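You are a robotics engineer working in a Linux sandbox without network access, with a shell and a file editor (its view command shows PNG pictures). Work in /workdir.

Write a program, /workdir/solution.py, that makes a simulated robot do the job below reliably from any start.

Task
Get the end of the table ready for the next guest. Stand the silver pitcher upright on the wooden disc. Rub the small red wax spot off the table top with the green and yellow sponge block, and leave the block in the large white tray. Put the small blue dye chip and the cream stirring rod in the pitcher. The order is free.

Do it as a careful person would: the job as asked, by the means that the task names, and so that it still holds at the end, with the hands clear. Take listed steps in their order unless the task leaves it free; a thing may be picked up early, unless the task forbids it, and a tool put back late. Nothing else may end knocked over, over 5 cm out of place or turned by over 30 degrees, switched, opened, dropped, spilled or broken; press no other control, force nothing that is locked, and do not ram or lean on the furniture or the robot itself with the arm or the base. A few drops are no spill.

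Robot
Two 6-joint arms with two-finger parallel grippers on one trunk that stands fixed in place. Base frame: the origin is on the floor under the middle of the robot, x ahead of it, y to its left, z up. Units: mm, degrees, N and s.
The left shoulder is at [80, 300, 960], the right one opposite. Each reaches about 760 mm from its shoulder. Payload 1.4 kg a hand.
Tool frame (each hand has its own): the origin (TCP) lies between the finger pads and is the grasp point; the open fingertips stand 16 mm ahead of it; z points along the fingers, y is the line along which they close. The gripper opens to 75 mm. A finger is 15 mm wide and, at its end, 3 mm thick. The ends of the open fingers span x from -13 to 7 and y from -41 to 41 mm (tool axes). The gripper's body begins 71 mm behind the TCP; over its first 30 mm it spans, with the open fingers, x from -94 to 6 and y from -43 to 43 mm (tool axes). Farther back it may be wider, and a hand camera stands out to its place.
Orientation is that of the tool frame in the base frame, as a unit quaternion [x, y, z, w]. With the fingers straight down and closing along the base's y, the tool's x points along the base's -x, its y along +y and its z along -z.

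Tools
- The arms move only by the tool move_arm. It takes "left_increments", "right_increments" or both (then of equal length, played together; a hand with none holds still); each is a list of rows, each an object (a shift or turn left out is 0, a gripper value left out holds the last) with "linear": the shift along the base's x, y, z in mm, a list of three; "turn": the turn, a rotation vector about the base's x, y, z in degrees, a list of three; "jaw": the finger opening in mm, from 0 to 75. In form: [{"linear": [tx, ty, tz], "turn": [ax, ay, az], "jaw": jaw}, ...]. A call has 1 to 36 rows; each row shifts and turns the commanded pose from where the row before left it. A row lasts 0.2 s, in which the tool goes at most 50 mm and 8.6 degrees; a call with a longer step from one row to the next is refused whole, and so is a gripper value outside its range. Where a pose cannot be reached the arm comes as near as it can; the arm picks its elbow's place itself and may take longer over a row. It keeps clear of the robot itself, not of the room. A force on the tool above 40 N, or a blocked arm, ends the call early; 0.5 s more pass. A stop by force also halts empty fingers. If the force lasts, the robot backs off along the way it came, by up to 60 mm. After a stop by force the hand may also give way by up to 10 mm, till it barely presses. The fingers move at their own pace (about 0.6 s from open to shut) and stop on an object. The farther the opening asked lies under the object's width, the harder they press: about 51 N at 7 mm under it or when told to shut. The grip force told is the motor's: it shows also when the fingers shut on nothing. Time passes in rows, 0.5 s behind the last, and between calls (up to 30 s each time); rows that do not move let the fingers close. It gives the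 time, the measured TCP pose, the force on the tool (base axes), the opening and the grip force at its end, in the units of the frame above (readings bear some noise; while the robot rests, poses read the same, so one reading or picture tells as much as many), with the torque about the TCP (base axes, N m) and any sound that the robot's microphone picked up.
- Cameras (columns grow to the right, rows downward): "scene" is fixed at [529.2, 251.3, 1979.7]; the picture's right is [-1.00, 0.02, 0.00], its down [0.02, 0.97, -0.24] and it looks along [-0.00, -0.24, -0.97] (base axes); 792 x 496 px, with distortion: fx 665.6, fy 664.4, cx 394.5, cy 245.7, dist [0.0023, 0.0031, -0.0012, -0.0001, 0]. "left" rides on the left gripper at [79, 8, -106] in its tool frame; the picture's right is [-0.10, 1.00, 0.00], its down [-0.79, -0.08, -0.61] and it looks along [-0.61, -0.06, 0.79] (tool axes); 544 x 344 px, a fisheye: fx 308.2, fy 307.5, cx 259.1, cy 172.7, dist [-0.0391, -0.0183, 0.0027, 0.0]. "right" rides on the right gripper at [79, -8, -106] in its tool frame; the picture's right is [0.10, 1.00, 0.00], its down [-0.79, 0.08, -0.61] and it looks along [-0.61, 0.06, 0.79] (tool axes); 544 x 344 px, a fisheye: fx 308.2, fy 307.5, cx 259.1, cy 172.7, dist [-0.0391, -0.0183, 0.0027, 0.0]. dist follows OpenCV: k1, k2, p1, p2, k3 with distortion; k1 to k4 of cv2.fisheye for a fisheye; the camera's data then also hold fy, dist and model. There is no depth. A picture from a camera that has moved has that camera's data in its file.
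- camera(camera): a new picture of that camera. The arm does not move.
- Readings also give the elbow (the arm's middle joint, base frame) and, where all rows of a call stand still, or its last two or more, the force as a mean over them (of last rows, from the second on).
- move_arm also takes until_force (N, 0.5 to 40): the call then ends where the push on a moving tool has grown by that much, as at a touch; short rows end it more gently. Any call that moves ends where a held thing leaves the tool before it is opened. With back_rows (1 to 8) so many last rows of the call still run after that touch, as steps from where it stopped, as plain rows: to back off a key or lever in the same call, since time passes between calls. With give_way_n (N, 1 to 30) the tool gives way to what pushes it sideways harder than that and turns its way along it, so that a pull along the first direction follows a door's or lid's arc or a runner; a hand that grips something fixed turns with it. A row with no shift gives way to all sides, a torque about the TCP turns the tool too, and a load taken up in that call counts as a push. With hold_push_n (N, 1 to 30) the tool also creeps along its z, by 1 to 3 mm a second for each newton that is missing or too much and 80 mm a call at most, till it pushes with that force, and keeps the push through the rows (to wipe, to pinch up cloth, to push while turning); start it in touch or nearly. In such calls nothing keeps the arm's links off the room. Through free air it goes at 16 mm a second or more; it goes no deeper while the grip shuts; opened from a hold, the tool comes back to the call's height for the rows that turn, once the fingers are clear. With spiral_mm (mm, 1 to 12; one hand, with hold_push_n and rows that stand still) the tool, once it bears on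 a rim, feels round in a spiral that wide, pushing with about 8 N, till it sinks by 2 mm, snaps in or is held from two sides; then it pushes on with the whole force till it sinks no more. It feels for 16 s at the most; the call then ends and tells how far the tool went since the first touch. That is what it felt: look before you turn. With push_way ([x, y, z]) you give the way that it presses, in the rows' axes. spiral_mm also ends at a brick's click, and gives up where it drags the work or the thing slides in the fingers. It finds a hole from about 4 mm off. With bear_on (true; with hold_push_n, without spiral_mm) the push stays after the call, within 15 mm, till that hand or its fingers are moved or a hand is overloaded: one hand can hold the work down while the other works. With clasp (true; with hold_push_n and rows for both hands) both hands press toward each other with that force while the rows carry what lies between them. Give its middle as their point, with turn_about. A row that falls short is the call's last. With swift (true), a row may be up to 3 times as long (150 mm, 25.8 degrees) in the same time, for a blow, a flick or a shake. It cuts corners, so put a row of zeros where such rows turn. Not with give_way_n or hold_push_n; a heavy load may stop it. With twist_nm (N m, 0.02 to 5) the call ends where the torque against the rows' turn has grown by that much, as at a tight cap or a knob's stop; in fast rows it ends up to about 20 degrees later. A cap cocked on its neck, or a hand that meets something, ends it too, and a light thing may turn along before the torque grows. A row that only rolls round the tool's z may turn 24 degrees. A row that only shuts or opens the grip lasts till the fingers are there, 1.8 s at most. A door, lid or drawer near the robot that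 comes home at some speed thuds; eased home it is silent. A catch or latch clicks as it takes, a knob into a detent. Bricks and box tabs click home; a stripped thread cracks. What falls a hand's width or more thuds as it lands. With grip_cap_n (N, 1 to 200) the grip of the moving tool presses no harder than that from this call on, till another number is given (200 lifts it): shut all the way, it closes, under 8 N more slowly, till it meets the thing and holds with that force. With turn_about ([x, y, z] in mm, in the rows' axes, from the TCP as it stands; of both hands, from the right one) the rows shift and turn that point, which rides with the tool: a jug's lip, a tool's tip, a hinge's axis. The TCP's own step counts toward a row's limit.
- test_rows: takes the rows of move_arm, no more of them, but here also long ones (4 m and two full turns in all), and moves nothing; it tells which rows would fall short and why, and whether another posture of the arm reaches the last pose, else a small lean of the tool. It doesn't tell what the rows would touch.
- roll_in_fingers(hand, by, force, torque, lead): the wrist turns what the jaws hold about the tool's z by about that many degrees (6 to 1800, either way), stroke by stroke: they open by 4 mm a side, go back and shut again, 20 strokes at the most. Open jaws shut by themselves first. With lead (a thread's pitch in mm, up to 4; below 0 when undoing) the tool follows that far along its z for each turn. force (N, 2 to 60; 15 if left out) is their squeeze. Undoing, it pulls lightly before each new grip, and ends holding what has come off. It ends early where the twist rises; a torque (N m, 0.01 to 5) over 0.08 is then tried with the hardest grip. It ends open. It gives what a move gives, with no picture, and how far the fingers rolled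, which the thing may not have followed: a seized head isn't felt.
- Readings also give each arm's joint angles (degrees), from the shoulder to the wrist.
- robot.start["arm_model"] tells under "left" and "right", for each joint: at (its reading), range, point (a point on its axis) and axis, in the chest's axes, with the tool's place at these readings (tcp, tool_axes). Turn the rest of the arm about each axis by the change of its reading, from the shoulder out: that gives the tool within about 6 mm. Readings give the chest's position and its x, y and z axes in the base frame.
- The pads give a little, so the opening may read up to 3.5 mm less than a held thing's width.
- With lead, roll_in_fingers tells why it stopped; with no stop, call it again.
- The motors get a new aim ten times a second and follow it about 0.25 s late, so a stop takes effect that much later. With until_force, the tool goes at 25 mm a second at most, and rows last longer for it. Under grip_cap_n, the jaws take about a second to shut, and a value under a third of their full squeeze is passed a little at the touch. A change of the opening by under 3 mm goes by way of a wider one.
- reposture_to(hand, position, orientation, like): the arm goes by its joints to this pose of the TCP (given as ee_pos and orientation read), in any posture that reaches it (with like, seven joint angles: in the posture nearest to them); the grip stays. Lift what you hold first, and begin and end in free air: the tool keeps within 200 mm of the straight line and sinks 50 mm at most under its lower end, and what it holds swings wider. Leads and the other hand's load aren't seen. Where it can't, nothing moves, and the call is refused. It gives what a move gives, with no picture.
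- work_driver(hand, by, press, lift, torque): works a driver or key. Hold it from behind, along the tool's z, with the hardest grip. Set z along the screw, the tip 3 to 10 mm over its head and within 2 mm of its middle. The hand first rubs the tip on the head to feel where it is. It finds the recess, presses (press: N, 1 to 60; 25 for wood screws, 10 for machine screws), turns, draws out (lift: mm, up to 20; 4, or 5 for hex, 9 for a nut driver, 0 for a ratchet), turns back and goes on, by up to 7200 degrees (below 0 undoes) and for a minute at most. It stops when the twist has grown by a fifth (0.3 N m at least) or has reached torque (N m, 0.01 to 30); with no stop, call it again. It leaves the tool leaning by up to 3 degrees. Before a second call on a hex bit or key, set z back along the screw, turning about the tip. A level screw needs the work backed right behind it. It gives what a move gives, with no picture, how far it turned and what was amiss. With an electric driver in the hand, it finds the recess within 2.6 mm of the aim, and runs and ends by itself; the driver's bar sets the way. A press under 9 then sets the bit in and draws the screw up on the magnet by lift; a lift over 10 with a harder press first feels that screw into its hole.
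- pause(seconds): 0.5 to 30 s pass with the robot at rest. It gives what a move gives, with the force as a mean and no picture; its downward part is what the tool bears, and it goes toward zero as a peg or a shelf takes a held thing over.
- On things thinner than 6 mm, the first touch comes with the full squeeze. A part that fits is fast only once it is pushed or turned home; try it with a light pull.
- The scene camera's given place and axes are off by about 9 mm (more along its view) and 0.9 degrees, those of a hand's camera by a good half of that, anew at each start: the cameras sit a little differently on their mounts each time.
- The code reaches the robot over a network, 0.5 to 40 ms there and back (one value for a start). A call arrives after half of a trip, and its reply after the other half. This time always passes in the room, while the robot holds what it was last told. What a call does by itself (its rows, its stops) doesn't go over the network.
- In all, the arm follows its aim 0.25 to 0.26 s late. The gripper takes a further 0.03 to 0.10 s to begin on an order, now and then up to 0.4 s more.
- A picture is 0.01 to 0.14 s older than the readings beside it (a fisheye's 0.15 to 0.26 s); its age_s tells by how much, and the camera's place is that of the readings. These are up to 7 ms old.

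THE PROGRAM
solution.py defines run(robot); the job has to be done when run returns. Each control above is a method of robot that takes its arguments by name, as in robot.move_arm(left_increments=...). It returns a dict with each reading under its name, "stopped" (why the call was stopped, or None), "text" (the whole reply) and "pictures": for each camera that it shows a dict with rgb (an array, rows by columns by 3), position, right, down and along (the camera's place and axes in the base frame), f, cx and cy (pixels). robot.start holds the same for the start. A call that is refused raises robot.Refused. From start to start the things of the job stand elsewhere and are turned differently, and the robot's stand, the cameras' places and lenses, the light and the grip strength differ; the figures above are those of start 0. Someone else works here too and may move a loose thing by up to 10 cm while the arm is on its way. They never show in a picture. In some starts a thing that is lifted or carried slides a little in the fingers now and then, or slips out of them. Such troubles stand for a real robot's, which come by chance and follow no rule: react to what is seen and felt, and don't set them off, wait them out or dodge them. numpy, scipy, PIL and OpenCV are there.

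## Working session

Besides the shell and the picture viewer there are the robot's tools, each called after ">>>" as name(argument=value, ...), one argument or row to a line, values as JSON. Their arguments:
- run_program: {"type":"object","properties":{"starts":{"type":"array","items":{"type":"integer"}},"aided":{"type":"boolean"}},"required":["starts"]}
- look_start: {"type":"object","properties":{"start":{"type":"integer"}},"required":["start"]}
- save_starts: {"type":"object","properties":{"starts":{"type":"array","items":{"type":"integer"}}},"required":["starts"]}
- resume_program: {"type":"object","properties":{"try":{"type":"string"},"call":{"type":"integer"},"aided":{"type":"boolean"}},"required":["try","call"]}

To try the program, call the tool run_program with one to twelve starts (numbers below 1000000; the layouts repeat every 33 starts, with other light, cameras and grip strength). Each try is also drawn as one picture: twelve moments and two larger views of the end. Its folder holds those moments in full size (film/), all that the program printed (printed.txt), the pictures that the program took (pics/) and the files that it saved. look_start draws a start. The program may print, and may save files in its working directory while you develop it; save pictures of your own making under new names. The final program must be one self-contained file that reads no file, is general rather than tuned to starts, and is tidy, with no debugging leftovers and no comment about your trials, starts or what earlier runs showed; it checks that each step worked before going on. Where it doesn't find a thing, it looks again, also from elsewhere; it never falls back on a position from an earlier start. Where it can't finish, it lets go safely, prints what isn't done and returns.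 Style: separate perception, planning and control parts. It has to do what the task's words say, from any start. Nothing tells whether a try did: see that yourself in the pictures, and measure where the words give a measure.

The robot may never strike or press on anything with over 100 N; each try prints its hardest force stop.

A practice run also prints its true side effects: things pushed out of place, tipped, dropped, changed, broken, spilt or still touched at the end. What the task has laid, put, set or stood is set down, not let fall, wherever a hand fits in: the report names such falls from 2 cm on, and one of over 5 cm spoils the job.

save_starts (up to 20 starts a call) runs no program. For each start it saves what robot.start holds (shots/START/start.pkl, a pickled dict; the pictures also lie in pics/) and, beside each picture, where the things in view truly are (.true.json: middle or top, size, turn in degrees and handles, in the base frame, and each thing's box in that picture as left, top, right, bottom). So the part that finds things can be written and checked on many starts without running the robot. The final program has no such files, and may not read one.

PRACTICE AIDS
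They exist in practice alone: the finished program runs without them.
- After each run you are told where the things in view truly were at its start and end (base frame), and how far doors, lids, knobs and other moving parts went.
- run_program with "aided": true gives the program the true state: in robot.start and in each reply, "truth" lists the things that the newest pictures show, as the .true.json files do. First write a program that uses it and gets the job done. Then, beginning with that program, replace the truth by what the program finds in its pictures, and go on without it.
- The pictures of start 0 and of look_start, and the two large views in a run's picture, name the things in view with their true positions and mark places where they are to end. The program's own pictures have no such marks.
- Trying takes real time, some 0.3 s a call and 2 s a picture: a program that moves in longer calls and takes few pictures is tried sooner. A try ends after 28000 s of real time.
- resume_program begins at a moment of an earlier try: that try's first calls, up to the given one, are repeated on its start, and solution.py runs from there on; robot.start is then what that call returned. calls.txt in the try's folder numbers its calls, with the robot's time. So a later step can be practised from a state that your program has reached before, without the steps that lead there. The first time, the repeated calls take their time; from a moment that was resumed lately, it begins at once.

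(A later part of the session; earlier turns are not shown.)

```bash
cd /workdir && cat parts/p5_plan.py
```

```text
# ======================================================================================
# Planning: grips, places to put things, and the choice among them
# ======================================================================================

# How each thing is handled: the openings before and after the grip, the squeeze, and the range of openings
# that show it to be held.
Hold = namedtuple("Hold", "before after squeeze widths")
HOLDS = {"pitcher": Hold(46, 46, 200, (2, 26)), "sponge": Hold(75, 75, 12, (8, 62)), "chip": Hold(50, 29, 30, (8, 27)),
         "rod": Hold(42, 32, 40, (4, 20)), "tray": Hold(40, 40, 20, (0, 40))}
STAND_OFF = 45.0
BACKED_OFF = frame((0, 0, -STAND_OFF))
PAD = np.array([[x, 0, z] for z in np.arange(FINGERTIP, -45, -1.0)
                for x in np.arange(FINGER_FRONT, np.interp(-z, -FINGER_Z, FINGER_BACK), -1.0)])


def pinches(point, yaw, leans, cover):
    """Tool frames that close level along a heading, either way round, and lean about it.

    The fingers reach down to the point, and the lowest cover mm of their pads are centred over it."""
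    frames = []
    for flip, lean in itertools.product((-90, 90), leans):
        axes = turn(2, yaw + flip) @ turn(1, lean) @ FINGERS_DOWN
        pad = PAD @ axes.T
        part = pad[pad[:, 2] < pad[:, 2].min() + cover]
        frames.append(frame(point - np.append((part.min(0) + part.max(0))[:2] / 2, part[:, 2].min()), axes))
    return np.array(frames)


def lean_of(tools):
    return 180 - tilt_of(tools)


def either_way(*leans):
    return np.unique([sign * lean for lean in leans for sign in (1, -1)])


def pitcher_grips():
    """Pinches of the wall below the rim, clear of handle and spout, and of the handle."""
    wall = np.vstack([pinches((PITCHER_RADIUS + 1, 0, PITCHER_HEIGHT - depth), 0, either_way(*leans), depth)
                      for depth, leans in ((30, (0, 15, 30, 40)), (25, (48, 54)), (20, (60,)), (16, (65,)))])
    rim = np.vstack([standing(0, 0, 0, side * angle) @ wall for side in (1, -1) for angle in range(40, 151, 10)])
    handle = np.vstack([pinches((HANDLE_X[0] + 2, 0, HANDLE_Z[1] - depth), 90, either_way(*leans), depth)
                        for depth, leans in ((45, (20, 30, 40, 48, 55, 62)), (35, (55, 62, 68)), (26, (62, 68, 74)))])
    handle = handle[handle[:, 0, 2] < 0]
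    return np.vstack([rim, handle]), np.append((np.maximum(lean_of(rim) - 48, 0) / 18) ** 2,
                                               (np.maximum(handle[:, 2, 3] - 70, 0) / 20) ** 2)


def sponge_grips():
    """Pinches across the sponge; a leaning hand holds it a little higher, and nearer to the arm."""
    frames = np.vstack([pinches((0, 0, 8 + lean / 10), 90, either_way(lean), SPONGE_HEIGHT - 8 - lean / 10)
                        for lean in (0, 10, 20, 30, 38, 45)])
    return shifted(frames, -15 * frames[:, :3, 2] * [1, 0, 0]), (lean_of(frames) / 45) ** 2


def chip_grips():
    """Pinches from all sides but the sharp corners, best across two of the chip's faces."""
    yaws, faces = np.arange(35, 146, 10), np.degrees(np.arctan2(CHIP_LENGTH, CHIP_WIDTH))
    frames = np.array([pinches((0, 0, 1.5), yaw, either_way(0, 12, 22, 30, 36, 41, 45, 50, 55), 8) for yaw in yaws])
    askew = np.abs(np.minimum(yaws, 180 - yaws) - faces)
    return frames.reshape(-1, 4, 4), ((lean_of(frames) / 50) ** 2 + 0.5 * (askew[:, None] / 35) ** 2).ravel()


def rod_grips():
    """Pinches of the knob, also rolled about the rod."""
    frames, costs = [], []
    for x, roll in itertools.product((52, 64, 76), np.arange(-60, 61, 12)):
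        axis = frame(rod_axis([x])[0])
        level = pinches((0, 0, -ROD_THICK), 90, np.arange(-48, 49, 12), 2 * ROD_THICK)
        frames.append(axis @ frame(axes=turn(0, roll)) @ level)
        costs.append(0.5 * (lean_of(level) / 48) ** 2 + 0.5 * (roll / 45) ** 2 + 0.3 * (x > 70))
    return np.vstack(frames), np.concatenate(costs)


WALL_SLOPE = np.degrees(np.arctan2(TRAY_SLOPE, TRAY_HEIGHT))


def straddling_opening(grip):
    """The opening that leaves the tray's wall just loose between the fingers, so that they cannot tilt it."""
    return 10 + 25 * np.tan(np.arcsin(abs(grip[2, 1])) - np.radians(WALL_SLOPE))


def tray_grips():
    """The fingers astride the sloping wall along its straight parts; to reach farther, they may slope more than it."""
    walls, costs = [], []
    for more in (0, 8, 16, 24):
        slope = turn(1, WALL_SLOPE + more)
        walls.append(frame((-TRAY_SLOPE / 3, 0, TRAY_HEIGHT - 13), slope) @ pinches((0, 0, -10), 0, np.arange(-45, 46, 15), 23))
        costs.append((lean_of(walls[-1]) / 70) ** 2 + (more / 20) ** 2)
    points, normals = along_polygon(ring(TRAY_LENGTH, TRAY_WIDTH, 50, 0), 30)
    straight = np.abs(normals).max(1) > 0.999
    frames = standing(*points[straight].T, 0, heading(normals[straight]))[:, None] @ np.vstack(walls)
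    return frames.reshape(-1, 4, 4), np.tile(np.concatenate(costs), straight.sum())


# How far from its middle the table's friction on the tray acts, and the fingers' friction along its wall.
FRICTION_RADIUS, WALL_FRICTION = 145.0, 0.5


def slid_tray(points, shifts, middle):
    """How the tray moves when points of its wall are taken along; all in its frame, as is the middle of its weight."""
    points, shifts = np.broadcast_arrays(points[..., :2], shifts[..., :2])
    at_end = np.abs(points[..., 0]) - TRAY_LENGTH / 2 > np.abs(points[..., 1]) - TRAY_WIDTH / 2
    centre, angle, step = middle + 0 * points, np.zeros(at_end.shape), shifts / 8
    for number in range(8):
        wall = np.where(at_end, 0, np.pi / 2) + angle
        across = np.stack([np.cos(wall), np.sin(wall)], -1)
        along = across[..., ::-1] * [-1, 1]
        lever = (points + (number + 0.5) * step - centre)[..., ::-1] * [-1, 1] / FRICTION_RADIUS
        sticking = step - lever * dot(lever, step) / (1 + dot(lever, lever))
        slant = dot(sticking, along) / (dot(sticking, across) + 1e-9)
        force = across + along * np.where(np.abs(slant) < WALL_FRICTION, slant,
                                          WALL_FRICTION * np.sign(dot(sticking, along) * dot(step, across)))
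        force *= dot(step, across) / dot(force + lever * dot(lever, force), across)
        centre, angle = centre + force, angle + dot(lever, force)[..., 0] / FRICTION_RADIUS
    return standing(centre[..., 0], centre[..., 1], 0, np.degrees(angle)) @ frame(-np.append(middle, 0))


def tray_gap(first, second):
    """How far what stands in the tray is moved between two of its poses."""
    spots = box((-120, 120), (-50, 50), (0,))
    return np.linalg.norm(place(first, spots) - place(second, spots), axis=-1).max(-1)


# For each thing: the tool's frames in the thing's own, and what speaks against each of them.
GRIPS = {"pitcher": pitcher_grips(), "sponge": sponge_grips(), "chip": chip_grips(), "rod": rod_grips(),
         "tray": tray_grips()}

# Where a thing may go, in the frame of a base thing: its goals, the poses from which it goes straight to them,
# and what speaks against each.  A station of the tool tells these of the tool instead of its load.
Station = namedtuple("Station", "base goals entries costs of_tool", defaults=[False])

# A step of the job: a hand takes a thing with a grip, tips it so far as it lifts it, and brings it to the chosen
# goal of each station in turn.
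Transfer = namedtuple("Transfer", "cost thing hand grip tip stations choices")
NO_TRANSFER = Transfer(np.inf, None, None, None, 0, (), ())
EXTRA_STEP = 1.5
AT_HOME = 32.0


def strain(value, least, ample):
    """0 where a margin is ample, rising to 1 where it is the least that will do, and infinite below."""
    return np.where(value < least, np.inf, (np.maximum(ample - value, 0) / (ample - least)) ** 2)


def from_above(base, goals, height, costs):
    kept = np.isfinite(costs)
    return Station(base, goals[kept], shifted(goals[kept], height * UP), costs[kept])


# The hand reaches farther the more it leans, so it may tip what it lifts: degrees, and what speaks against it.
TIPS = {0: 0.0, 10: 0.3, 20: 0.9}


def raised(poses, height, tip, toward):
    """Upright things lifted clear of a height, and tipped toward a point."""
    outward = unit((poses[..., :3, 3] - toward) * [1, 1, 0])
    return frame(poses[..., :3, 3] + (height + 55 * np.sin(np.radians(tip))) * UP,
                 from_rotvec(np.cross(outward, UP) * tip) @ poses[..., :3, :3])


def grid(xs, ys, z, yaws):
    x, y, yaw = box(xs, ys, yaws).T
    return standing(x, y, z, yaw)


# How deep the hand goes into the pitcher: its lean, and the tool's place outward of the axis and above the foot.
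DIPS = ((20, -4, 62), (25, 2, 61), (30, 10, 62), (35, 18, 61), (40, 22, 68), (45, 24, 78), (50, 22, 86),
        (55, 18, 94), (60, 12, 104), (65, 0, 113))


def chip_station():
    """The fingers as deep in the pitcher as the hand allows; it may lean more while it comes over the rim."""
    def dipped(lean, out, z):
        return frame((out, 0, z), turn(1, -lean) @ FINGERS_DOWN)

    ways = np.array([between(dipped(lean + more, out - more / 2, PITCHER_HEIGHT + 34), dipped(lean, out, z),
                             np.linspace(0, 1, 6)) for lean, out, z in DIPS for more in (0, 10, 20)])
    ways = (standing(0, 0, 0, np.arange(0, 360, 10))[:, None, None] @ ways).reshape(-1, 6, 4, 4)
    spheres = np.vstack([HAND_BODY, finger_spheres(HOLDS["chip"].after)])
    ways = ways[[(distance_to("pitcher", place(way, spheres[:, :3])) - spheres[:, 3]).min() > 2.5 for way in ways]]
    costs = (ways[:, -1, 2, 3] - 61) / 18 + gap_between(ways[:, 0], ways[:, -1])[1] / 80
    return Station("pitcher", ways[:, -1], ways[:, 0], costs, of_tool=True)


def rod_station():
    """The rod leaning in the pitcher, away from the handle; it comes from above or along its length."""
    yaws = np.arange(45, 316, 15)
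    rolls = [frame(rod_axis([0])[0], turn(0, roll)) @ frame(-rod_axis([0])[0]) for roll in range(-100, 101, 20)]
    goals = np.vstack([standing(0, 0, 0, yaws) @ leaning_rod(-40, 5) @ roll for roll in rolls])
    outward = unit(goals[:, :3, 0] * [1, 1, 0])
    entries = np.vstack([shifted(goals, (PITCHER_HEIGHT + 12) * UP + out * outward) for out in (25, 70)])
    return Station("pitcher", np.vstack([goals, goals]), entries, np.zeros(len(entries)))


FILLING_STATIONS = {"chip": chip_station(), "rod": rod_station()}


class Planner:
    """Chooses hands, grips and goals among the things as they stand, or as they are imagined to."""

    def __init__(self, world, failures=(), poses=None):
        self.world, self.failures = world, failures
        self.poses = world.poses() if poses is None else poses
        self.picks = {}

    def imagine(self, thing, pose):
        """A planner for when a thing, with all that rides on it, stands elsewhere."""
        change, moved = pose @ inverse(self.poses[thing]), self.load(thing)
        return type(self)(self.world, self.failures,
                          {name: change @ old if name in moved else old for name, old in self.poses.items()})

    def after(self, transfer):
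        """A planner for when a transfer has been made."""
        station = transfer.stations[-1]
        pose = self.poses[station.base] @ station.goals[transfer.choices[-1]]
        if transfer.thing == "tray":
            pose = self.slid(self.poses["tray"] @ transfer.grip, pose @ transfer.grip)
        return self.imagine(transfer.thing, pose)

    def space(self, hand, *without):
        return Space(self.world, hand, self.poses, without)

    def knows(self, *things):
        return all(thing in self.poses for thing in things)

    def is_in_tray(self, thing):
        return self.knows(thing, "tray") and in_tray(self.poses["tray"], self.poses[thing][:3, 3], TRAY_SLOPE)

    def load(self, thing):
        """A thing and all that moves with it."""
        if thing == "tray":
            return [name for name in self.poses if name != "table" and self.is_in_tray(name)]
        return [thing, *self.world.riding_with(thing)]

    def room_around(self, thing, poses, *without):
        """How far a thing would be from the others at some poses; only the sponge may come on the wax."""
        space = self.space(None, "table", *self.load(thing), *without)
        if thing != "sponge" and self.world.has_wax():
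            space.poses["wax"] = self.poses["table"] @ frame(self.world.wax.mean(0))
        return space.body_gaps(poses, BODIES[thing])

    def nearer_hand(self, thing):
        return min(SIDE, key=lambda hand: flat_distance(self.poses[thing], frame(arm_base(hand))))

    # ---- what speaks against poses of the tool

    def reach_cost(self, hand, *tools):
        return 2 * strain(np.min([leeway(self.world.rough_joints(hand, t)) for t in tools], 0), 3, 12)

    def room_cost(self, hand, opening, tools, without=()):
        """The fingers may come nearer to things than the rest of the arm, and nearest to the table."""
        tools, space = np.array(tools), self.space(hand, *without)
        body = space.arm_gaps(self.world.rough_joints(hand, tools), HAND_BODY).min(0)
        space.poses["table"] = shifted(space.poses["table"], -7 * UP)
        fingers = space.body_gaps(tools, finger_spheres(opening)).min(0)
        return 3 * strain(body, 0, 20) + 4 * strain(fingers, 0, 9)

    def with_rough_room(self, costs, hand, tools, without):
        """Some costs, each with a quickly found lower bound of its room cost added."""
        costs, kept = costs.copy(), np.isfinite(costs)
        costs[kept] += 3 * strain(self.space(hand, *without).body_gaps(tools[kept], HAND_CORNERS), 0, 20)
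        return costs

    def lifted(self, hand, thing, tip):
        """A thing's pose once it is just clear of what it stood on or in; the tray is only slid."""
        pose = self.poses[thing]
        if thing == "tray":
            return pose
        if self.is_in_tray(thing):
            return raised(pose, TRAY_HEIGHT + 18, tip, arm_base(hand))
        return raised(shifted(pose, 8 * unit((arm_base(hand) - pose[:3, 3]) * [1, 1, 0])), 20, tip, arm_base(hand))

    def pick_costs(self, hand, thing):
        """For each grip, the cost of taking and lifting a thing with it, and how far the thing is tipped."""
        if (hand, thing) not in self.picks:
            (grips, costs), hold = GRIPS[thing], HOLDS[thing]
            tools = self.poses[thing] @ grips
            costs = costs + self.reach_cost(hand, tools, tools @ BACKED_OFF)
            for failure in self.failures:
                if (failure.hand, failure.thing) == (hand, thing):
                    costs += 0.7 * (np.max(gap_between(grips, failure.grip), 0) < 12)
            kept = np.isfinite(costs)
            way = [tools[kept] @ frame((0, 0, -back)) for back in (0, STAND_OFF / 3, STAND_OFF)]
            costs[kept] += self.room_cost(hand, hold.before, way)
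            kept, tips = np.isfinite(costs), list(TIPS)[:1 if thing == "tray" else None]
            lifts = np.full((len(tips), len(grips)), np.inf)
            for row, tip in zip(lifts, tips):
< truncated lines 291-434 >
...""
        thing, tool = self.world.held(hand), self.world.tool(hand)
        pose = self.poses[thing]
        upright = frame(tool[:3, 3], turn(2, yaw_of(pose))) @ frame(-(inverse(pose) @ tool)[:3, 3])
        hanging = inverse(upright) @ pose
        sag = -place(hanging, BODIES[thing][:, :3])[:, 2].min()
        return station._replace(goals=station.goals @ hanging, entries=shifted(station.entries @ hanging, sag * UP))

    def tray_offset(self):
        home = self.world.tray_home
        return 0 if home is None else tray_gap(self.poses["tray"], self.poses["table"] @ home)

    def tray_is_away(self):
        return self.tray_offset() > AT_HOME

    def with_tray_at_home(self):
        """This planner, and if the tray has been drawn from its place, one for when it is back."""
        if not self.tray_is_away():
            return [self]
        return [self, self.imagine("tray", self.poses["table"] @ self.world.tray_home)]

    def aside_station(self, thing):
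        """Free places out of the tray's way toward the robot, from which a thing is easily taken on."""
        station = self.table_station(thing)
        poses = self.poses["table"] @ station.goals
        costs = station.costs + self.regrip_costs(thing, poses, self.onward_costs(thing)).clip(0, 4) / 2
        if self.knows("tray") and not self.tray_is_away():
            tray = self.poses["tray"]
            drawn = shifted(tray, 150 * unit((arm_base(self.nearer_hand("tray")) - tray[:3, 3]) * [1, 1, 0]))
            local = place(inverse(drawn), poses[:, :3, 3])[:, :2]
            outside = box_distance(local, 0, (TRAY_LENGTH / 2, TRAY_WIDTH / 2))
            costs += 1.5 * strain(outside, -TRAY_WIDTH, 130) * (self.is_in_tray("pitcher") or thing == "sponge")
        return station._replace(costs=costs)

    def onward_costs(self, thing):
        """For each hand and grip, roughly how hard it is to bring a thing to where it has to end."""
        grips, costs = GRIPS[thing]
        if thing == "pitcher" and self.knows("disc") or thing == "sponge" and self.knows("tray"):
            station = self.disc_station() if thing == "pitcher" else self.tray_station()
            return {hand: costs + self.place_bounds(hand, thing, grips, station)[2].min(1, initial=np.inf) for hand in SIDE}
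        return {hand: np.where(costs < 0.1, costs, np.inf) for hand in SIDE}

    def regrip_costs(self, thing, poses, onward):
        """For each of some poses of a thing, roughly how hard it is to take it on from there."""
        costs = np.full(len(poses), np.inf)
        for hand, later in onward.items():
            kept = np.isfinite(later)
            tools = poses[:, None] @ GRIPS[thing][0][kept]
            reach = later[kept] + self.reach_cost(hand, tools, tools @ BACKED_OFF, shifted(tools, 30 * UP))
            costs = np.minimum(costs, self.with_rough_room(reach, hand, tools, self.load(thing)).min(1, initial=np.inf))
        return costs

    def filling(self, thing):
        return self.transfer(thing, FILLING_STATIONS[thing])

    def staging_station(self, fillings):
        """Places where the pitcher can be filled, and from which it best goes on to the disc."""
        table, spots = self.poses["table"], grid(np.arange(75, 330, 25), np.arange(-200, 201, 25), 0, [0])
        far = {hand: (np.maximum(flat_distance(table @ spots, frame(arm_base(hand))) - 430, 0) / 70) ** 2 for hand in SIDE}
        rough = 0.2 * sum(far.values())
        for planner in self.with_tray_at_home():
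            space = planner.space(None, "table", *self.load("pitcher"))
            rough += strain(space.body_gaps(table @ spots, padded([(0, 0, 15)], PITCHER_RADIUS)), 16, FAR)
        for thing in fillings:
            rough += np.min([self.pick_costs(hand, thing)[0].min().clip(0, 9) + far[hand] for hand in SIDE], 0)
            rough += 3 * strain(flat_distance(table @ spots, self.poses[thing]), 0, 220)
        onward = self.onward_costs("pitcher")
        goals, costs = [np.zeros((0, 4, 4))], [[]]
        while np.isfinite(rough.min()) and len(goals) < 7 and sum(np.min(c, initial=9) < 1.5 for c in costs) < 3:
            spot = spots[np.argmin(rough)]
            rough[flat_distance(spots, spot) < 45] = np.inf
            goals.append(spot @ standing(0, 0, 0, np.arange(0, 360, 10)))
            costs.append(self.staging_costs(table @ goals[-1], fillings, onward))
        return from_above("table", np.vstack(goals), 20, np.concatenate(costs))

    def to_disc_costs(self, poses, onward):
        """Roughly how hard it is to get the pitcher to the disc from some poses; at worst it is turned once more."""
        easiest = min(later.min() for later in onward.values())
        return np.minimum(self.regrip_costs("pitcher", poses, onward), min(easiest, 9) + 2 * EXTRA_STEP)

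    def staging_costs(self, poses, fillings, onward):
        """What speaks against each way of turning the pitcher at one place."""
        costs = self.to_disc_costs(poses, onward)
        for planner in self.with_tray_at_home():
            costs += strain(planner.room_around("pitcher", poses), 10, FAR)
        for thing in fillings:
            costs += 2 * strain(flat_distance(poses @ frame((HANDLE_X[1], 0, 0)), self.poses[thing]), 0, 150)
        if np.isfinite(costs.min()):
            there = self.imagine("pitcher", poses[np.argmin(costs)])
            costs += sum(min(there.filling(thing).cost, 12) for thing in fillings)
        return costs

    def slid(self, before, after):
        """The tray's pose once a tool astride its wall has moved from one pose to another."""
        to_tray = inverse(self.poses["tray"])
        loads = [thing for thing in self.load("tray") if thing in MASSES]
        middle = np.average([(to_tray @ self.poses[thing])[:2, 3] for thing in loads], 0, [MASSES[t] for t in loads])
        start, end = (to_tray @ before)[..., :3, 3], (to_tray @ after)[..., :3, 3]
        return self.poses["tray"] @ slid_tray(start, end - start, middle)

    def slide_cost(self, goal):
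        """What speaks against sliding the tray straight to a pose: things in its way, or too little table under it."""
        there = self.imagine("tray", goal)
        heavy = [there.poses[thing][:3, 3] for thing in self.load("tray") if thing in ("tray", "pitcher")]
        if not over_table(self.poses["table"], np.array(heavy), 30).all():
            return np.inf
        least = min(8, self.room_around("tray", self.poses["tray"]) - 1)
        return strain(self.room_around("tray", between(self.poses["tray"], goal, np.linspace(0.2, 1, 5))), least, 30).max()

    def pull_station(self, left_over):
        """The tray drawn toward the robot; left_over tells what is still to overcome from there."""
        tray = self.poses["tray"]
        toward = heading(arm_base(self.nearer_hand("tray")) - tray[:3, 3])
        goals, costs = [], []
        for angle, length in itertools.product(toward + np.arange(-40, 41, 20), range(40, 201, 20)):
            goals.append(shifted(tray, length * turn(2, angle)[:, 0]))
            cost = self.slide_cost(goals[-1]) + length / 100
            hopeful = cost < min(costs, default=np.inf)
            costs.append(cost + left_over(self.imagine("tray", goals[-1])) if hopeful else np.inf)
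        return from_above("table", inverse(self.poses["table"]) @ np.array(goals), 0, np.array(costs))

    def home_station(self):
        """The tray back where it stood.  Its entry is that place; as the tray veers, its goals lie around it."""
        home = self.world.tray_home
        goals = home @ frame(box((-20, 0, 20), (-20, 0, 20), (0,)))
        costs = flat_distance(goals, home) / 100 + [self.slide_cost(self.poses["table"] @ goal) / 2 for goal in goals]
        return Station("table", goals, np.array([home] * len(goals)), costs)


# ======================================================================================
# Planning: the order of the steps
# ======================================================================================

ON_DISC = 22.0
MOST_FAILURES, MOST_RUBBINGS, MOST_SLIDES = 6, 5, 6


def cheapest(*transfers):
    return min(transfers, key=lambda transfer: transfer.cost)


class Strategy(Planner):
    """Chooses the next step from how things stand, so that the job goes on from whatever has happened."""

    def is_in_pitcher(self, thing):
        return self.world.holders.get(thing) == "pitcher"

    def pitcher_is_on_disc(self):
        return self.knows("pitcher", "disc") and flat_distance(self.poses["pitcher"], self.poses["disc"]) < ON_DISC

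    def sponge_is_in_tray(self):
        return self.is_in_tray("sponge") and \
            in_tray(self.poses["tray"], place(self.poses["sponge"], PIECES["sponge"]["foam"]), TRAY_SLOPE / 2).all()

    def undone(self):
        world = self.world
        done = {"the wax spot is not seen to be gone": world.wax is not None and not world.has_wax(),
                "the sponge is not in the tray": self.sponge_is_in_tray(),
                "the chip is not seen in the pitcher": self.is_in_pitcher("chip") and "chip" in world.seen_inside,
                "the rod is not seen in the pitcher": self.is_in_pitcher("rod") and "rod" in world.seen_inside,
                "the pitcher is not on the disc": self.pitcher_is_on_disc(),
                "the tray is not back in its place": not self.tray_is_away()}
        return [text for text, is_done in done.items() if not is_done]

    def may_take(self, thing):
        return self.knows(thing) and sum(failure.thing == thing for failure in self.failures) < MOST_FAILURES and \
            (thing != "tray" or self.world.slides < MOST_SLIDES)

    def wiping(self):
        """The wax's station, for as long as wax is seen and rubbing may still help."""
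        world = self.world
        due = world.has_wax() and not world.rubbed_unseen and world.rubbings < MOST_RUBBINGS
        return [self.wax_station()] if due else []

    def next_step(self):
        """The first kind of step that is easy; the harder they all are, the more roundabout kinds are weighed."""
        kinds = [self.sponge_to_tray, self.wipe_only, self.tray_back, self.pitcher_step, self.tray_nearer,
                 self.make_room]
        steps = []
        for limit, count in ((2.2, 5), (3.2, 5), (5.5, 5), (np.inf, 6)):
            for number, kind in enumerate(kinds[:count]):
                if number == len(steps):
                    steps.append(kind())
                if steps[number].cost < limit:
                    return steps[number]
        return NO_TRANSFER

    def sponge_to_tray(self):
        if not (self.may_take("sponge") and self.knows("tray")) or self.sponge_is_in_tray() and not self.wiping():
            return NO_TRANSFER
        return self.transfer("sponge", *self.wiping(), self.tray_station())

    def wipe_only(self):
        if not (self.may_take("sponge") and self.wiping()):
            return NO_TRANSFER
        step = self.transfer("sponge", *self.wiping(), self.aside_station("sponge"))
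        return self.own_cost(step)

    def own_cost(self, transfer):
        """A transfer without the share of its cost that stands for later steps."""
        if not transfer.hand:
            return transfer
        return transfer._replace(cost=transfer.cost - transfer.stations[-1].costs[transfer.choices[-1]])

    def tray_back(self, last=False):
        """Slides the tray back once it is no longer needed near, or as the last thing to be done."""
        needed = self.is_in_tray("pitcher") or not self.sponge_is_in_tray() or self.wiping()
        if not (self.tray_is_away() and self.may_take("tray")) or needed and not last:
            return NO_TRANSFER
        step = self.transfer("tray", self.home_station())
        return step if step.hand and self.after(step).tray_offset() < self.tray_offset() - 8 else NO_TRANSFER

    def pitcher_step(self):
        """Fills the pitcher where it is, takes it to the disc to be filled there, or takes it to a place between."""
        if not (self.may_take("pitcher") and self.knows("disc")):
            return NO_TRANSFER
        fillings = [thing for thing in ("chip", "rod")
                    if self.may_take(thing) and not self.is_in_pitcher(thing) and np.isfinite(self.pick_cost(thing))]
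        on_disc = self.pitcher_is_on_disc()
        if on_disc and not fillings:
            return NO_TRANSFER
        plans = []
        direct = NO_TRANSFER if on_disc else self.transfer("pitcher", self.disc_station())
        if direct.hand:
            there = self.after(direct)
            plans.append((direct.cost + sum(there.filling(thing).cost for thing in fillings), direct))
        if fillings:
            steps = [self.filling(thing) for thing in fillings]
            later = 0 if on_disc else min(direct.cost, self.pick_cost("pitcher") + 2 * EXTRA_STEP)
            plans.append((sum(step.cost for step in steps) + later + 0.2, steps[0]))
        detour = EXTRA_STEP * (1 + on_disc)
        if min([total for total, _ in plans], default=np.inf) > self.pick_cost("pitcher") + detour + 0.8:
            staging = self.transfer("pitcher", self.staging_station(fillings))
            plans.append((staging.cost + detour, self.own_cost(staging)))
        total, step = min(plans, key=lambda plan: plan[0], default=(np.inf, NO_TRANSFER))
        return step if np.isfinite(total) else NO_TRANSFER

    def tray_nearer(self):
        """Draws the tray nearer, to get the pitcher out of it or the sponge into it, but not over wax."""
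        def left_over(planner):
            if for_pitcher:
                return planner.pick_cost("pitcher")
            return planner.onward_costs("sponge")[self.nearer_hand("tray")].min()

        for_pitcher = self.is_in_tray("pitcher")
        if not self.may_take("tray") or not for_pitcher and (self.sponge_is_in_tray() or not self.may_take("sponge")):
            return NO_TRANSFER
        if self.wipe_only().cost < 7:
            return NO_TRANSFER
        step = self.transfer("tray", self.pull_station(lambda planner: 1.5 * left_over(planner)))
        if not step.hand or left_over(self.after(step)) > left_over(self) - 1:
            return NO_TRANSFER
        return step._replace(cost=max(self.own_cost(step).cost, left_over(self.after(step)), 0 if for_pitcher else 2.5))

    def make_room(self):
        """Sets a small thing aside, or lays it down turned, if that lets the job go on."""
        best = NO_TRANSFER
        for thing in ("sponge", "chip", "rod"):
            if self.may_take(thing) and not self.is_in_pitcher(thing) and not self.is_in_tray(thing):
                step = self.own_cost(self.transfer(thing, self.aside_station(thing)))
                if step.cost < best.cost:
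                    there = self.after(step)
                    then = cheapest(there.sponge_to_tray(), there.tray_back(), there.pitcher_step(), there.tray_nearer())
                    best = cheapest(best, step._replace(cost=max(step.cost, then.cost + 1)))
        return best
```

```bash
cd /workdir && sed -n 288,438p parts/p5_plan.py
```

```text
            kept, tips = np.isfinite(costs), list(TIPS)[:1 if thing == "tray" else None]
            lifts = np.full((len(tips), len(grips)), np.inf)
            for row, tip in zip(lifts, tips):
                tools = self.lifted(hand, thing, tip) @ grips[kept]
                row[kept] = TIPS[tip] + self.reach_cost(hand, tools) + self.room_cost(hand, 20, [tools], self.load(thing))
            self.picks[hand, thing] = costs + lifts.min(0), np.array(tips)[lifts.argmin(0)]
        return self.picks[hand, thing]

    def pick_cost(self, thing):
        return min(self.pick_costs(hand, thing)[0].min() for hand in SIDE)

    def place_bounds(self, hand, thing, grips, station):
        """For each grip and goal: the tool's poses, their cost for reach alone, and a lower bound of all their cost."""
        goals, entries = (self.poses[station.base] @ poses @ grips[:, None] for poses in station[1:3])
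        ways = [goals, entries] + [goals @ BACKED_OFF] * (not station.of_tool)
        reach = station.costs + self.reach_cost(hand, *ways)
        if thing == "tray":
            ends = self.slid(self.poses["tray"] @ grips[:, None], goals)
            reach += (tray_gap(ends, self.poses[station.base] @ station.entries) / 25) ** 2
        return ways, reach, self.with_rough_room(reach, hand, goals, self.ignored(thing, station))

    def ignored(self, thing, station):
        """What is no obstacle at a station; one of the tool already keeps clear of its base."""
        return self.load(thing) + [station.base] * station.of_tool

    def place_costs(self, hand, thing, grips, station, before, slack=0.3):
        """For each grip, the cost of its best goal, and that goal's number.

        before is each grip's cost so far; grips that cannot come within slack of the best are passed over."""
        if station.of_tool and len(grips) > 1:
            costs, choices = self.place_costs(hand, thing, grips[:1], station, np.zeros(1))
            return costs.repeat(len(grips)), choices.repeat(len(grips))
        ways, reach, bounds = self.place_bounds(hand, thing, np.eye(4)[None] if station.of_tool else grips, station)
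        costs, choices = np.full(len(grips), np.inf), np.zeros(len(grips), int)
        for _ in range(15):
            hopes = np.where(bounds < costs[:, None], bounds + before[:, None], np.inf)
            order = np.argsort(hopes, axis=None)[:80]
            pairs = np.unravel_index(order[hopes.flat[order] < (costs + before).min(initial=99) + slack], hopes.shape)
            if not len(pairs[0]):
                break
            exact = reach[pairs] + self.room_cost(hand, HOLDS[thing].after, [way[pairs] for way in ways],
                                                  self.ignored(thing, station))
            bounds[pairs] = np.inf
            for grip, goal, cost in zip(*pairs, exact):
                if cost < costs[grip]:
                    costs[grip], choices[grip] = cost, goal
        return costs, choices

    def transfer(self, thing, *stations):
        """The best hand and grip to take a thing to some stations in turn."""
        best = NO_TRANSFER
        for hand in SIDE:
            costs, tips = self.pick_costs(hand, thing)
            kept = np.flatnonzero(costs < best.cost)
            if not len(kept):
                continue
            grips, costs, choices = GRIPS[thing][0][kept], costs[kept], []
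            for number, station in reversed(list(enumerate(stations))):
                more, choice = self.place_costs(hand, thing, grips, station, costs, 0.3 + 3 * number)
                costs = costs + more
                choices.insert(0, choice)
            if costs.min() < best.cost:
                index = np.argmin(costs)
                best = Transfer(costs[index], thing, hand, grips[index], tips[kept[index]], stations,
                                [choice[index] for choice in choices])
        return best

    def goal_for_load(self, hand, station):
        """The number of the best goal that is still free for what a hand holds, or None."""
        thing = self.world.held(hand)
        grip = inverse(self.poses[thing]) @ self.world.tool(hand)
        if station.base != "pitcher":
            room = self.room_around(thing, self.poses[station.base] @ station.goals, station.base)
            station = station._replace(costs=station.costs + strain(room, 1, 12))
        costs, choices = self.place_costs(hand, thing, grip[None], station, np.zeros(1))
        return choices[0] if np.isfinite(costs[0]) else None

    def viewpoint(self, hand, tool):
        """A posture some way short of a grip, from which the hand's camera shows the thing."""
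        tools = np.array([raised(tool @ frame((0, 0, -back)), up, tip, arm_base(hand))
                          for tip in (0, 12, 24) for back, up in ((90, 20), (100, 0), (70, 0))] + [tool @ BACKED_OFF])
        costs = self.reach_cost(hand, tools) + self.room_cost(hand, 50, [tools]) + 0.15 * np.arange(len(tools))
        return self.world.joints_to(hand, tools[np.argmin(costs)])

    def lookouts(self, hand):
        """Postures from which a hand's camera shows the near end of the table, from several sides."""
        base, s = arm_base(hand), SIDE[hand]
        toward = heading(place(self.poses["table"], np.array([[60.0, 0, 0]]))[0] - base)
        return [joints_for(hand, aimed_tool(hand, base + out * turn(2, toward + s * aside)[:, 0] + up * UP, pitch, s * roll))
                for out, aside, up, pitch, roll in ((330, 0, 130, 20, 0), (400, 0, 100, 25, 35), (500, 10, 160, 62, 0),
                                                    (430, 35, 140, 45, 0), (430, -20, 140, 45, 0))]

    def way_out(self, hand):
        """The tool's pose after the short straight move that best gets an empty hand clear."""
        tool, spheres = self.world.tool(hand), carried_spheres(self.world, hand)
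        inward = unit((arm_base(hand) - tool[:3, 3]) * [1, 1, 0])
        shifts = STAND_OFF * unit(np.array([-tool[:3, 2], UP - tool[:3, 2], UP, UP + inward, inward]))
        joints = self.world.rough_joints(hand, frame(tool[:3, 3] + np.linspace(0.25, 1, 4)[:, None, None] * shifts, tool[:3, :3]))
        gaps = np.minimum(self.space(hand).arm_gaps(joints, spheres), 12).sum(0) - np.arange(len(shifts))
        return shifted(tool, shifts[np.argmax(np.where(leeway(joints).min(0) > 0, gaps, -999))])

    # ---- stations

    def disc_station(self):
        """The pitcher in the middle of the disc, or if need be a little nearer to an arm."""
        disc = self.poses["disc"]
        nearer = [10 * unit((arm_base(hand) - disc[:3, 3]) * [1, 1, 0]) @ disc[:3, :3] for hand in SIDE]
        goals = np.vstack([grid([x], [y], DISC_HEIGHT, range(0, 360, 8)) for x, y, _ in [np.zeros(3), *nearer]])
        room = self.room_around("pitcher", disc @ goals, "disc")
        return from_above("disc", goals, 20, np.linalg.norm(goals[:, :2, 3], axis=1) / 10 + strain(room, 3, 25))

    def tray_station(self):
        """The sponge flat on the tray's floor."""
        goals = grid(np.linspace(-150, 150, 21), np.linspace(-60, 60, 7), TRAY_FLOOR, range(0, 360, 15))
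        corners = np.abs(place(goals, PIECES["sponge"]["foam"])[..., :2]).max(1)
        to_wall = (np.array([TRAY_LENGTH, TRAY_WIDTH]) / 2 - TRAY_SLOPE - corners).min(1)
        goals, to_wall = goals[to_wall > 4], to_wall[to_wall > 4]
        room = self.room_around("sponge", self.poses["tray"] @ goals, "tray")
        costs = 1.5 * strain(to_wall, 4, 25) + 2 * strain(room, 12, FAR)
        goals, costs = goals[np.isfinite(costs)], costs[np.isfinite(costs)]
        toward = place(inverse(self.poses["tray"]), arm_base(self.nearer_hand("tray"))[None])[0]
        return Station("tray", np.vstack([goals] * len(TIPS)),
                       np.vstack([raised(goals, TRAY_HEIGHT + 10, tip, toward) for tip in TIPS]),
                       np.concatenate([costs + cost for cost in TIPS.values()]))

    def wax_station(self):
        """The sponge on the wax, with room to rub."""
        x, y, _ = self.world.wax.mean(0)
        goals = grid([x], [y], 0, range(0, 360, 10))
        return from_above("table", goals, 30, 2 * strain(self.room_around("sponge", self.poses["table"] @ goals), 12, FAR))

    def table_station(self, thing):
        """Free places on the table, off the way that the tray has to go back, and leaving the wax in sight."""
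        goals = grid(np.arange(70, 321, 25), np.arange(-225, 226, 25), 0, range(0, 360, 30))
        poses = self.poses["table"] @ goals
        borne = over_table(self.poses["table"], place(poses, BODIES[thing][::5, :3]), 8).all(1) | (thing == "pitcher")
        costs = np.where(borne & over_table(self.poses["table"], poses[:, :3, 3], 65), 0.0, np.inf)
        for planner in self.with_tray_at_home():
            kept = np.isfinite(costs)
            costs[kept] += strain(planner.room_around(thing, poses[kept]), 12, FAR)
        if self.world.has_wax():
            apart = np.linalg.norm(place(goals, BODIES[thing][::5, :3]) - self.world.spot.mean(0), axis=-1).min(1)
            costs += np.minimum(strain(apart, 40, 70), 4)
        return from_above("table", goals, 20, costs)

    def as_it_hangs(self, hand, station):
        """A station for a load that has turned in the fingers, and rights itself as it is lowered."""
        thing, tool = self.world.held(hand), self.world.tool(hand)
        pose = self.poses[thing]
        upright = frame(tool[:3, 3], turn(2, yaw_of(pose))) @ frame(-(inverse(pose) @ tool)[:3, 3])
        hanging = inverse(upright) @ pose
```

```bash
cd /workdir && cat parts/p6_arms.py
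```

```text
# ======================================================================================
# Control: moving an arm
# ======================================================================================

class Trouble(Exception):
    """A step did not go as planned."""


# The longest row, in mm and degrees, at each pace.
LONGEST, QUICK, STEADY, GENTLE = (45.0, 8.0), (32.0, 7.0), (16.0, 4.0), (7.0, 2.0)
MOST_ROWS, WIDEST_OPENING = 36, 75.0

# The joints' stiffness in N m a degree, and how many degrees friction lets them trail.
STIFFNESS = np.radians([80, 80, 80, 10, 10, 10])
STICTION = np.array([0.16, 0.58, 0.5, 0.38, 0.33, 0.27])


def steps_between(start, end, pace):
    """The poses after each row of a straight move."""
    shift, angle = gap_between(start, end)
    return between(start, end, np.linspace(0, 1, int(max(shift / pace[0], angle / pace[1])) + 2))[1:]


class Arm:
    """One arm.  Its joints are soft, so they are aimed beyond where they should be by what friction and
    the load take, and by a bounded trim that is learnt from where they come to rest."""

    def __init__(self, robot, world, hand):
        self.robot, self.world, self.hand = robot, world, hand
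        self.aim, self.wanted = world.told[hand], world.joints[hand]
        self.lead, self.trim, self.load_trim = np.zeros(6), np.zeros(6), None
        self.force, self.lever = np.zeros(3), np.zeros(3)

    def send(self, aims, jaw=None, **options):
        """Aims the tool at some poses in turn, then sets the fingers if an opening is given, and lets all settle."""
        poses = [self.aim]
        for aim in aims:
            poses += list(steps_between(poses[-1], aim, LONGEST))
        rows = [{"linear": (b - a)[:3, 3].tolist(), "turn": to_rotvec(b[:3, :3] @ a[:3, :3].T).tolist()}
                for a, b in zip(poses, poses[1:])]
        rows += [{}, {}] if jaw is None else [{"jaw": min(float(jaw), WIDEST_OPENING)}, {}, {}]
        try:
            for first in range(0, len(rows), MOST_ROWS):
                self.play(rows[first:first + MOST_ROWS], poses[min(first + MOST_ROWS, len(poses) - 1)], options)
                if jaw is None and self.has_lost_its_load():
                    raise Trouble(f"the {self.world.held(self.hand)} has slipped out of the fingers")
        except Trouble:
            self.wanted, self.lead = self.world.joints[self.hand], np.zeros(6)
            raise

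    def play(self, rows, aim, options):
        """One call of the robot, whose rows end at an aim; a stop leaves the aim where the tool is."""
        try:
            reply = self.robot.move_arm(**{self.hand + "_increments": rows}, **options)
        except self.robot.Refused as refusal:
            raise Trouble(f"a move was refused: {refusal}")
        self.world.read(reply)
        self.aim = self.world.told[self.hand] if reply["stopped"] else aim
        if reply["stopped"]:
            raise Trouble(f"the {self.hand} arm was stopped: {reply['stopped']}")

    def has_lost_its_load(self):
        load = self.world.held(self.hand)
        return load is not None and self.world.opening(self.hand) < HOLDS[load].widths[0]

    def aim_for(self, joints):
        """The pose that the tool must be told for the joints to stand at some readings."""
        tool, points, axes = arm_chain(self.hand, joints)
        torque = (np.cross(place(tool, self.lever[None]) - points, self.force / 1000) * axes).sum(-1)
        aimed = joints + self.lead + self.trim + torque / STIFFNESS + (0 if self.load_trim is None else self.load_trim)
        lowest = np.maximum(JOINT_LOW, [-180, -180, STRAIGHT_ELBOW + 6, -180, -180, -180])
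        return tool_pose(self.hand, np.clip(aimed, lowest, JOINT_HIGH))

    def paced(self, postures, pace):
        """A posture for each row of a move through some postures, easing in and out."""
        corners = np.vstack([self.wanted, postures])
        if np.isnan(corners).any():
            raise Trouble(f"a pose is out of the {self.hand} arm's reach")
        dense = np.vstack([corners[:1]] + [np.linspace(a, b, int(np.abs(b - a).max() * 3) + 2)[1:]
                                           for a, b in zip(corners, corners[1:])])
        poses = tool_pose(self.hand, dense)
        shift, angle = gap_between(poses[:-1], poses[1:])
        spent = np.append(0, np.cumsum(np.maximum(shift / pace[0], angle / pace[1]) + 1e-9))
        count = int(spent[-1] + 1.8)
        steps = np.minimum(np.minimum(np.arange(1, count + 1), np.arange(count, 0, -1)) / 2, 1)
        return np.stack([np.interp(np.cumsum(steps) * spent[-1] / steps.sum(), spent, column) for column in dense.T], 1)

    def follow(self, postures, pace, learn=0.4):
        """Moves through postures and comes to rest; a share of the error that is left goes into the trim."""
        aims = []
        for joints in self.paced(postures, pace):
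            self.lead = np.clip(self.lead + 4 * (joints - self.wanted), -STICTION, STICTION)
            self.wanted = joints
            aims.append(self.aim_for(joints))
        self.send(aims)
        error = learn * (self.wanted - self.world.joints[self.hand])
        if self.load_trim is None:
            self.trim = np.clip(self.trim + error, -2, 2)
        else:
            self.load_trim = np.clip(self.load_trim + error, -4, 4)
        self.wanted = self.world.joints[self.hand]

    def line_to(self, target):
        """The postures on a straight move of the tool."""
        tool = self.world.tool(self.hand)
        joints = self.world.joints_to(self.hand, np.vstack([tool[None], steps_between(tool, target, (10, 2.5))]))
        return joints[1:] + np.nan_to_num(self.world.joints[self.hand] - joints[0])

    def move(self, target, pace=STEADY, within=None, learn=0.4):
        """Moves the tool in a straight line, and then corrects its place till it is within so many mm."""
        self.follow(self.line_to(target), pace, learn)
        for _ in range(3 if within else 0):
            shift, angle = gap_between(self.world.tool(self.hand), target)
            if shift < within and angle < 1.2:
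                break
            self.follow(self.line_to(target), GENTLE, learn=0.6)

    def travel(self, goal, short=0.0):
        """Goes by a free way to a posture, or stops so many mm short of it."""
        world, hand = self.world, self.hand
        space = Space(world, hand, without=world.riding_with(hand))
        route = None if np.isnan(goal).any() else space.route(self.wanted, goal)
        if route is None:
            raise Trouble(f"the {hand} arm has no free way")
        beyond = np.flatnonzero(gap_between(tool_pose(hand, route), tool_pose(hand, goal))[0] >= short)
        if len(beyond):
            self.follow(route[:beyond[-1] + 1], QUICK if world.held(hand) is None else STEADY)

    def exert(self, force, lever=(0, 0, 0)):
        """From now on the tool pushes with a force, which acts at a point of its frame."""
        self.force, self.lever, self.load_trim = np.array(force, float), np.array(lever, float), np.zeros(6)

    def easing_off(self):
        """Aims that take away what was aimed beyond the joints' friction, so that they do not creep on."""
        self.lead = np.zeros(6)
        return steps_between(self.aim, self.aim_for(self.wanted), GENTLE)

    def relax(self):
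        """Eases off till the tool pushes on nothing."""
        self.force, self.load_trim = np.zeros(3), None
        self.send(self.easing_off())
        self.wanted = self.world.joints[self.hand]

    def set_jaws(self, opening, squeeze=200):
        """Opens or shuts the fingers, and tells the opening that they came to."""
        self.send(self.easing_off(), opening, grip_cap_n=squeeze)
        return self.world.opening(self.hand)
```

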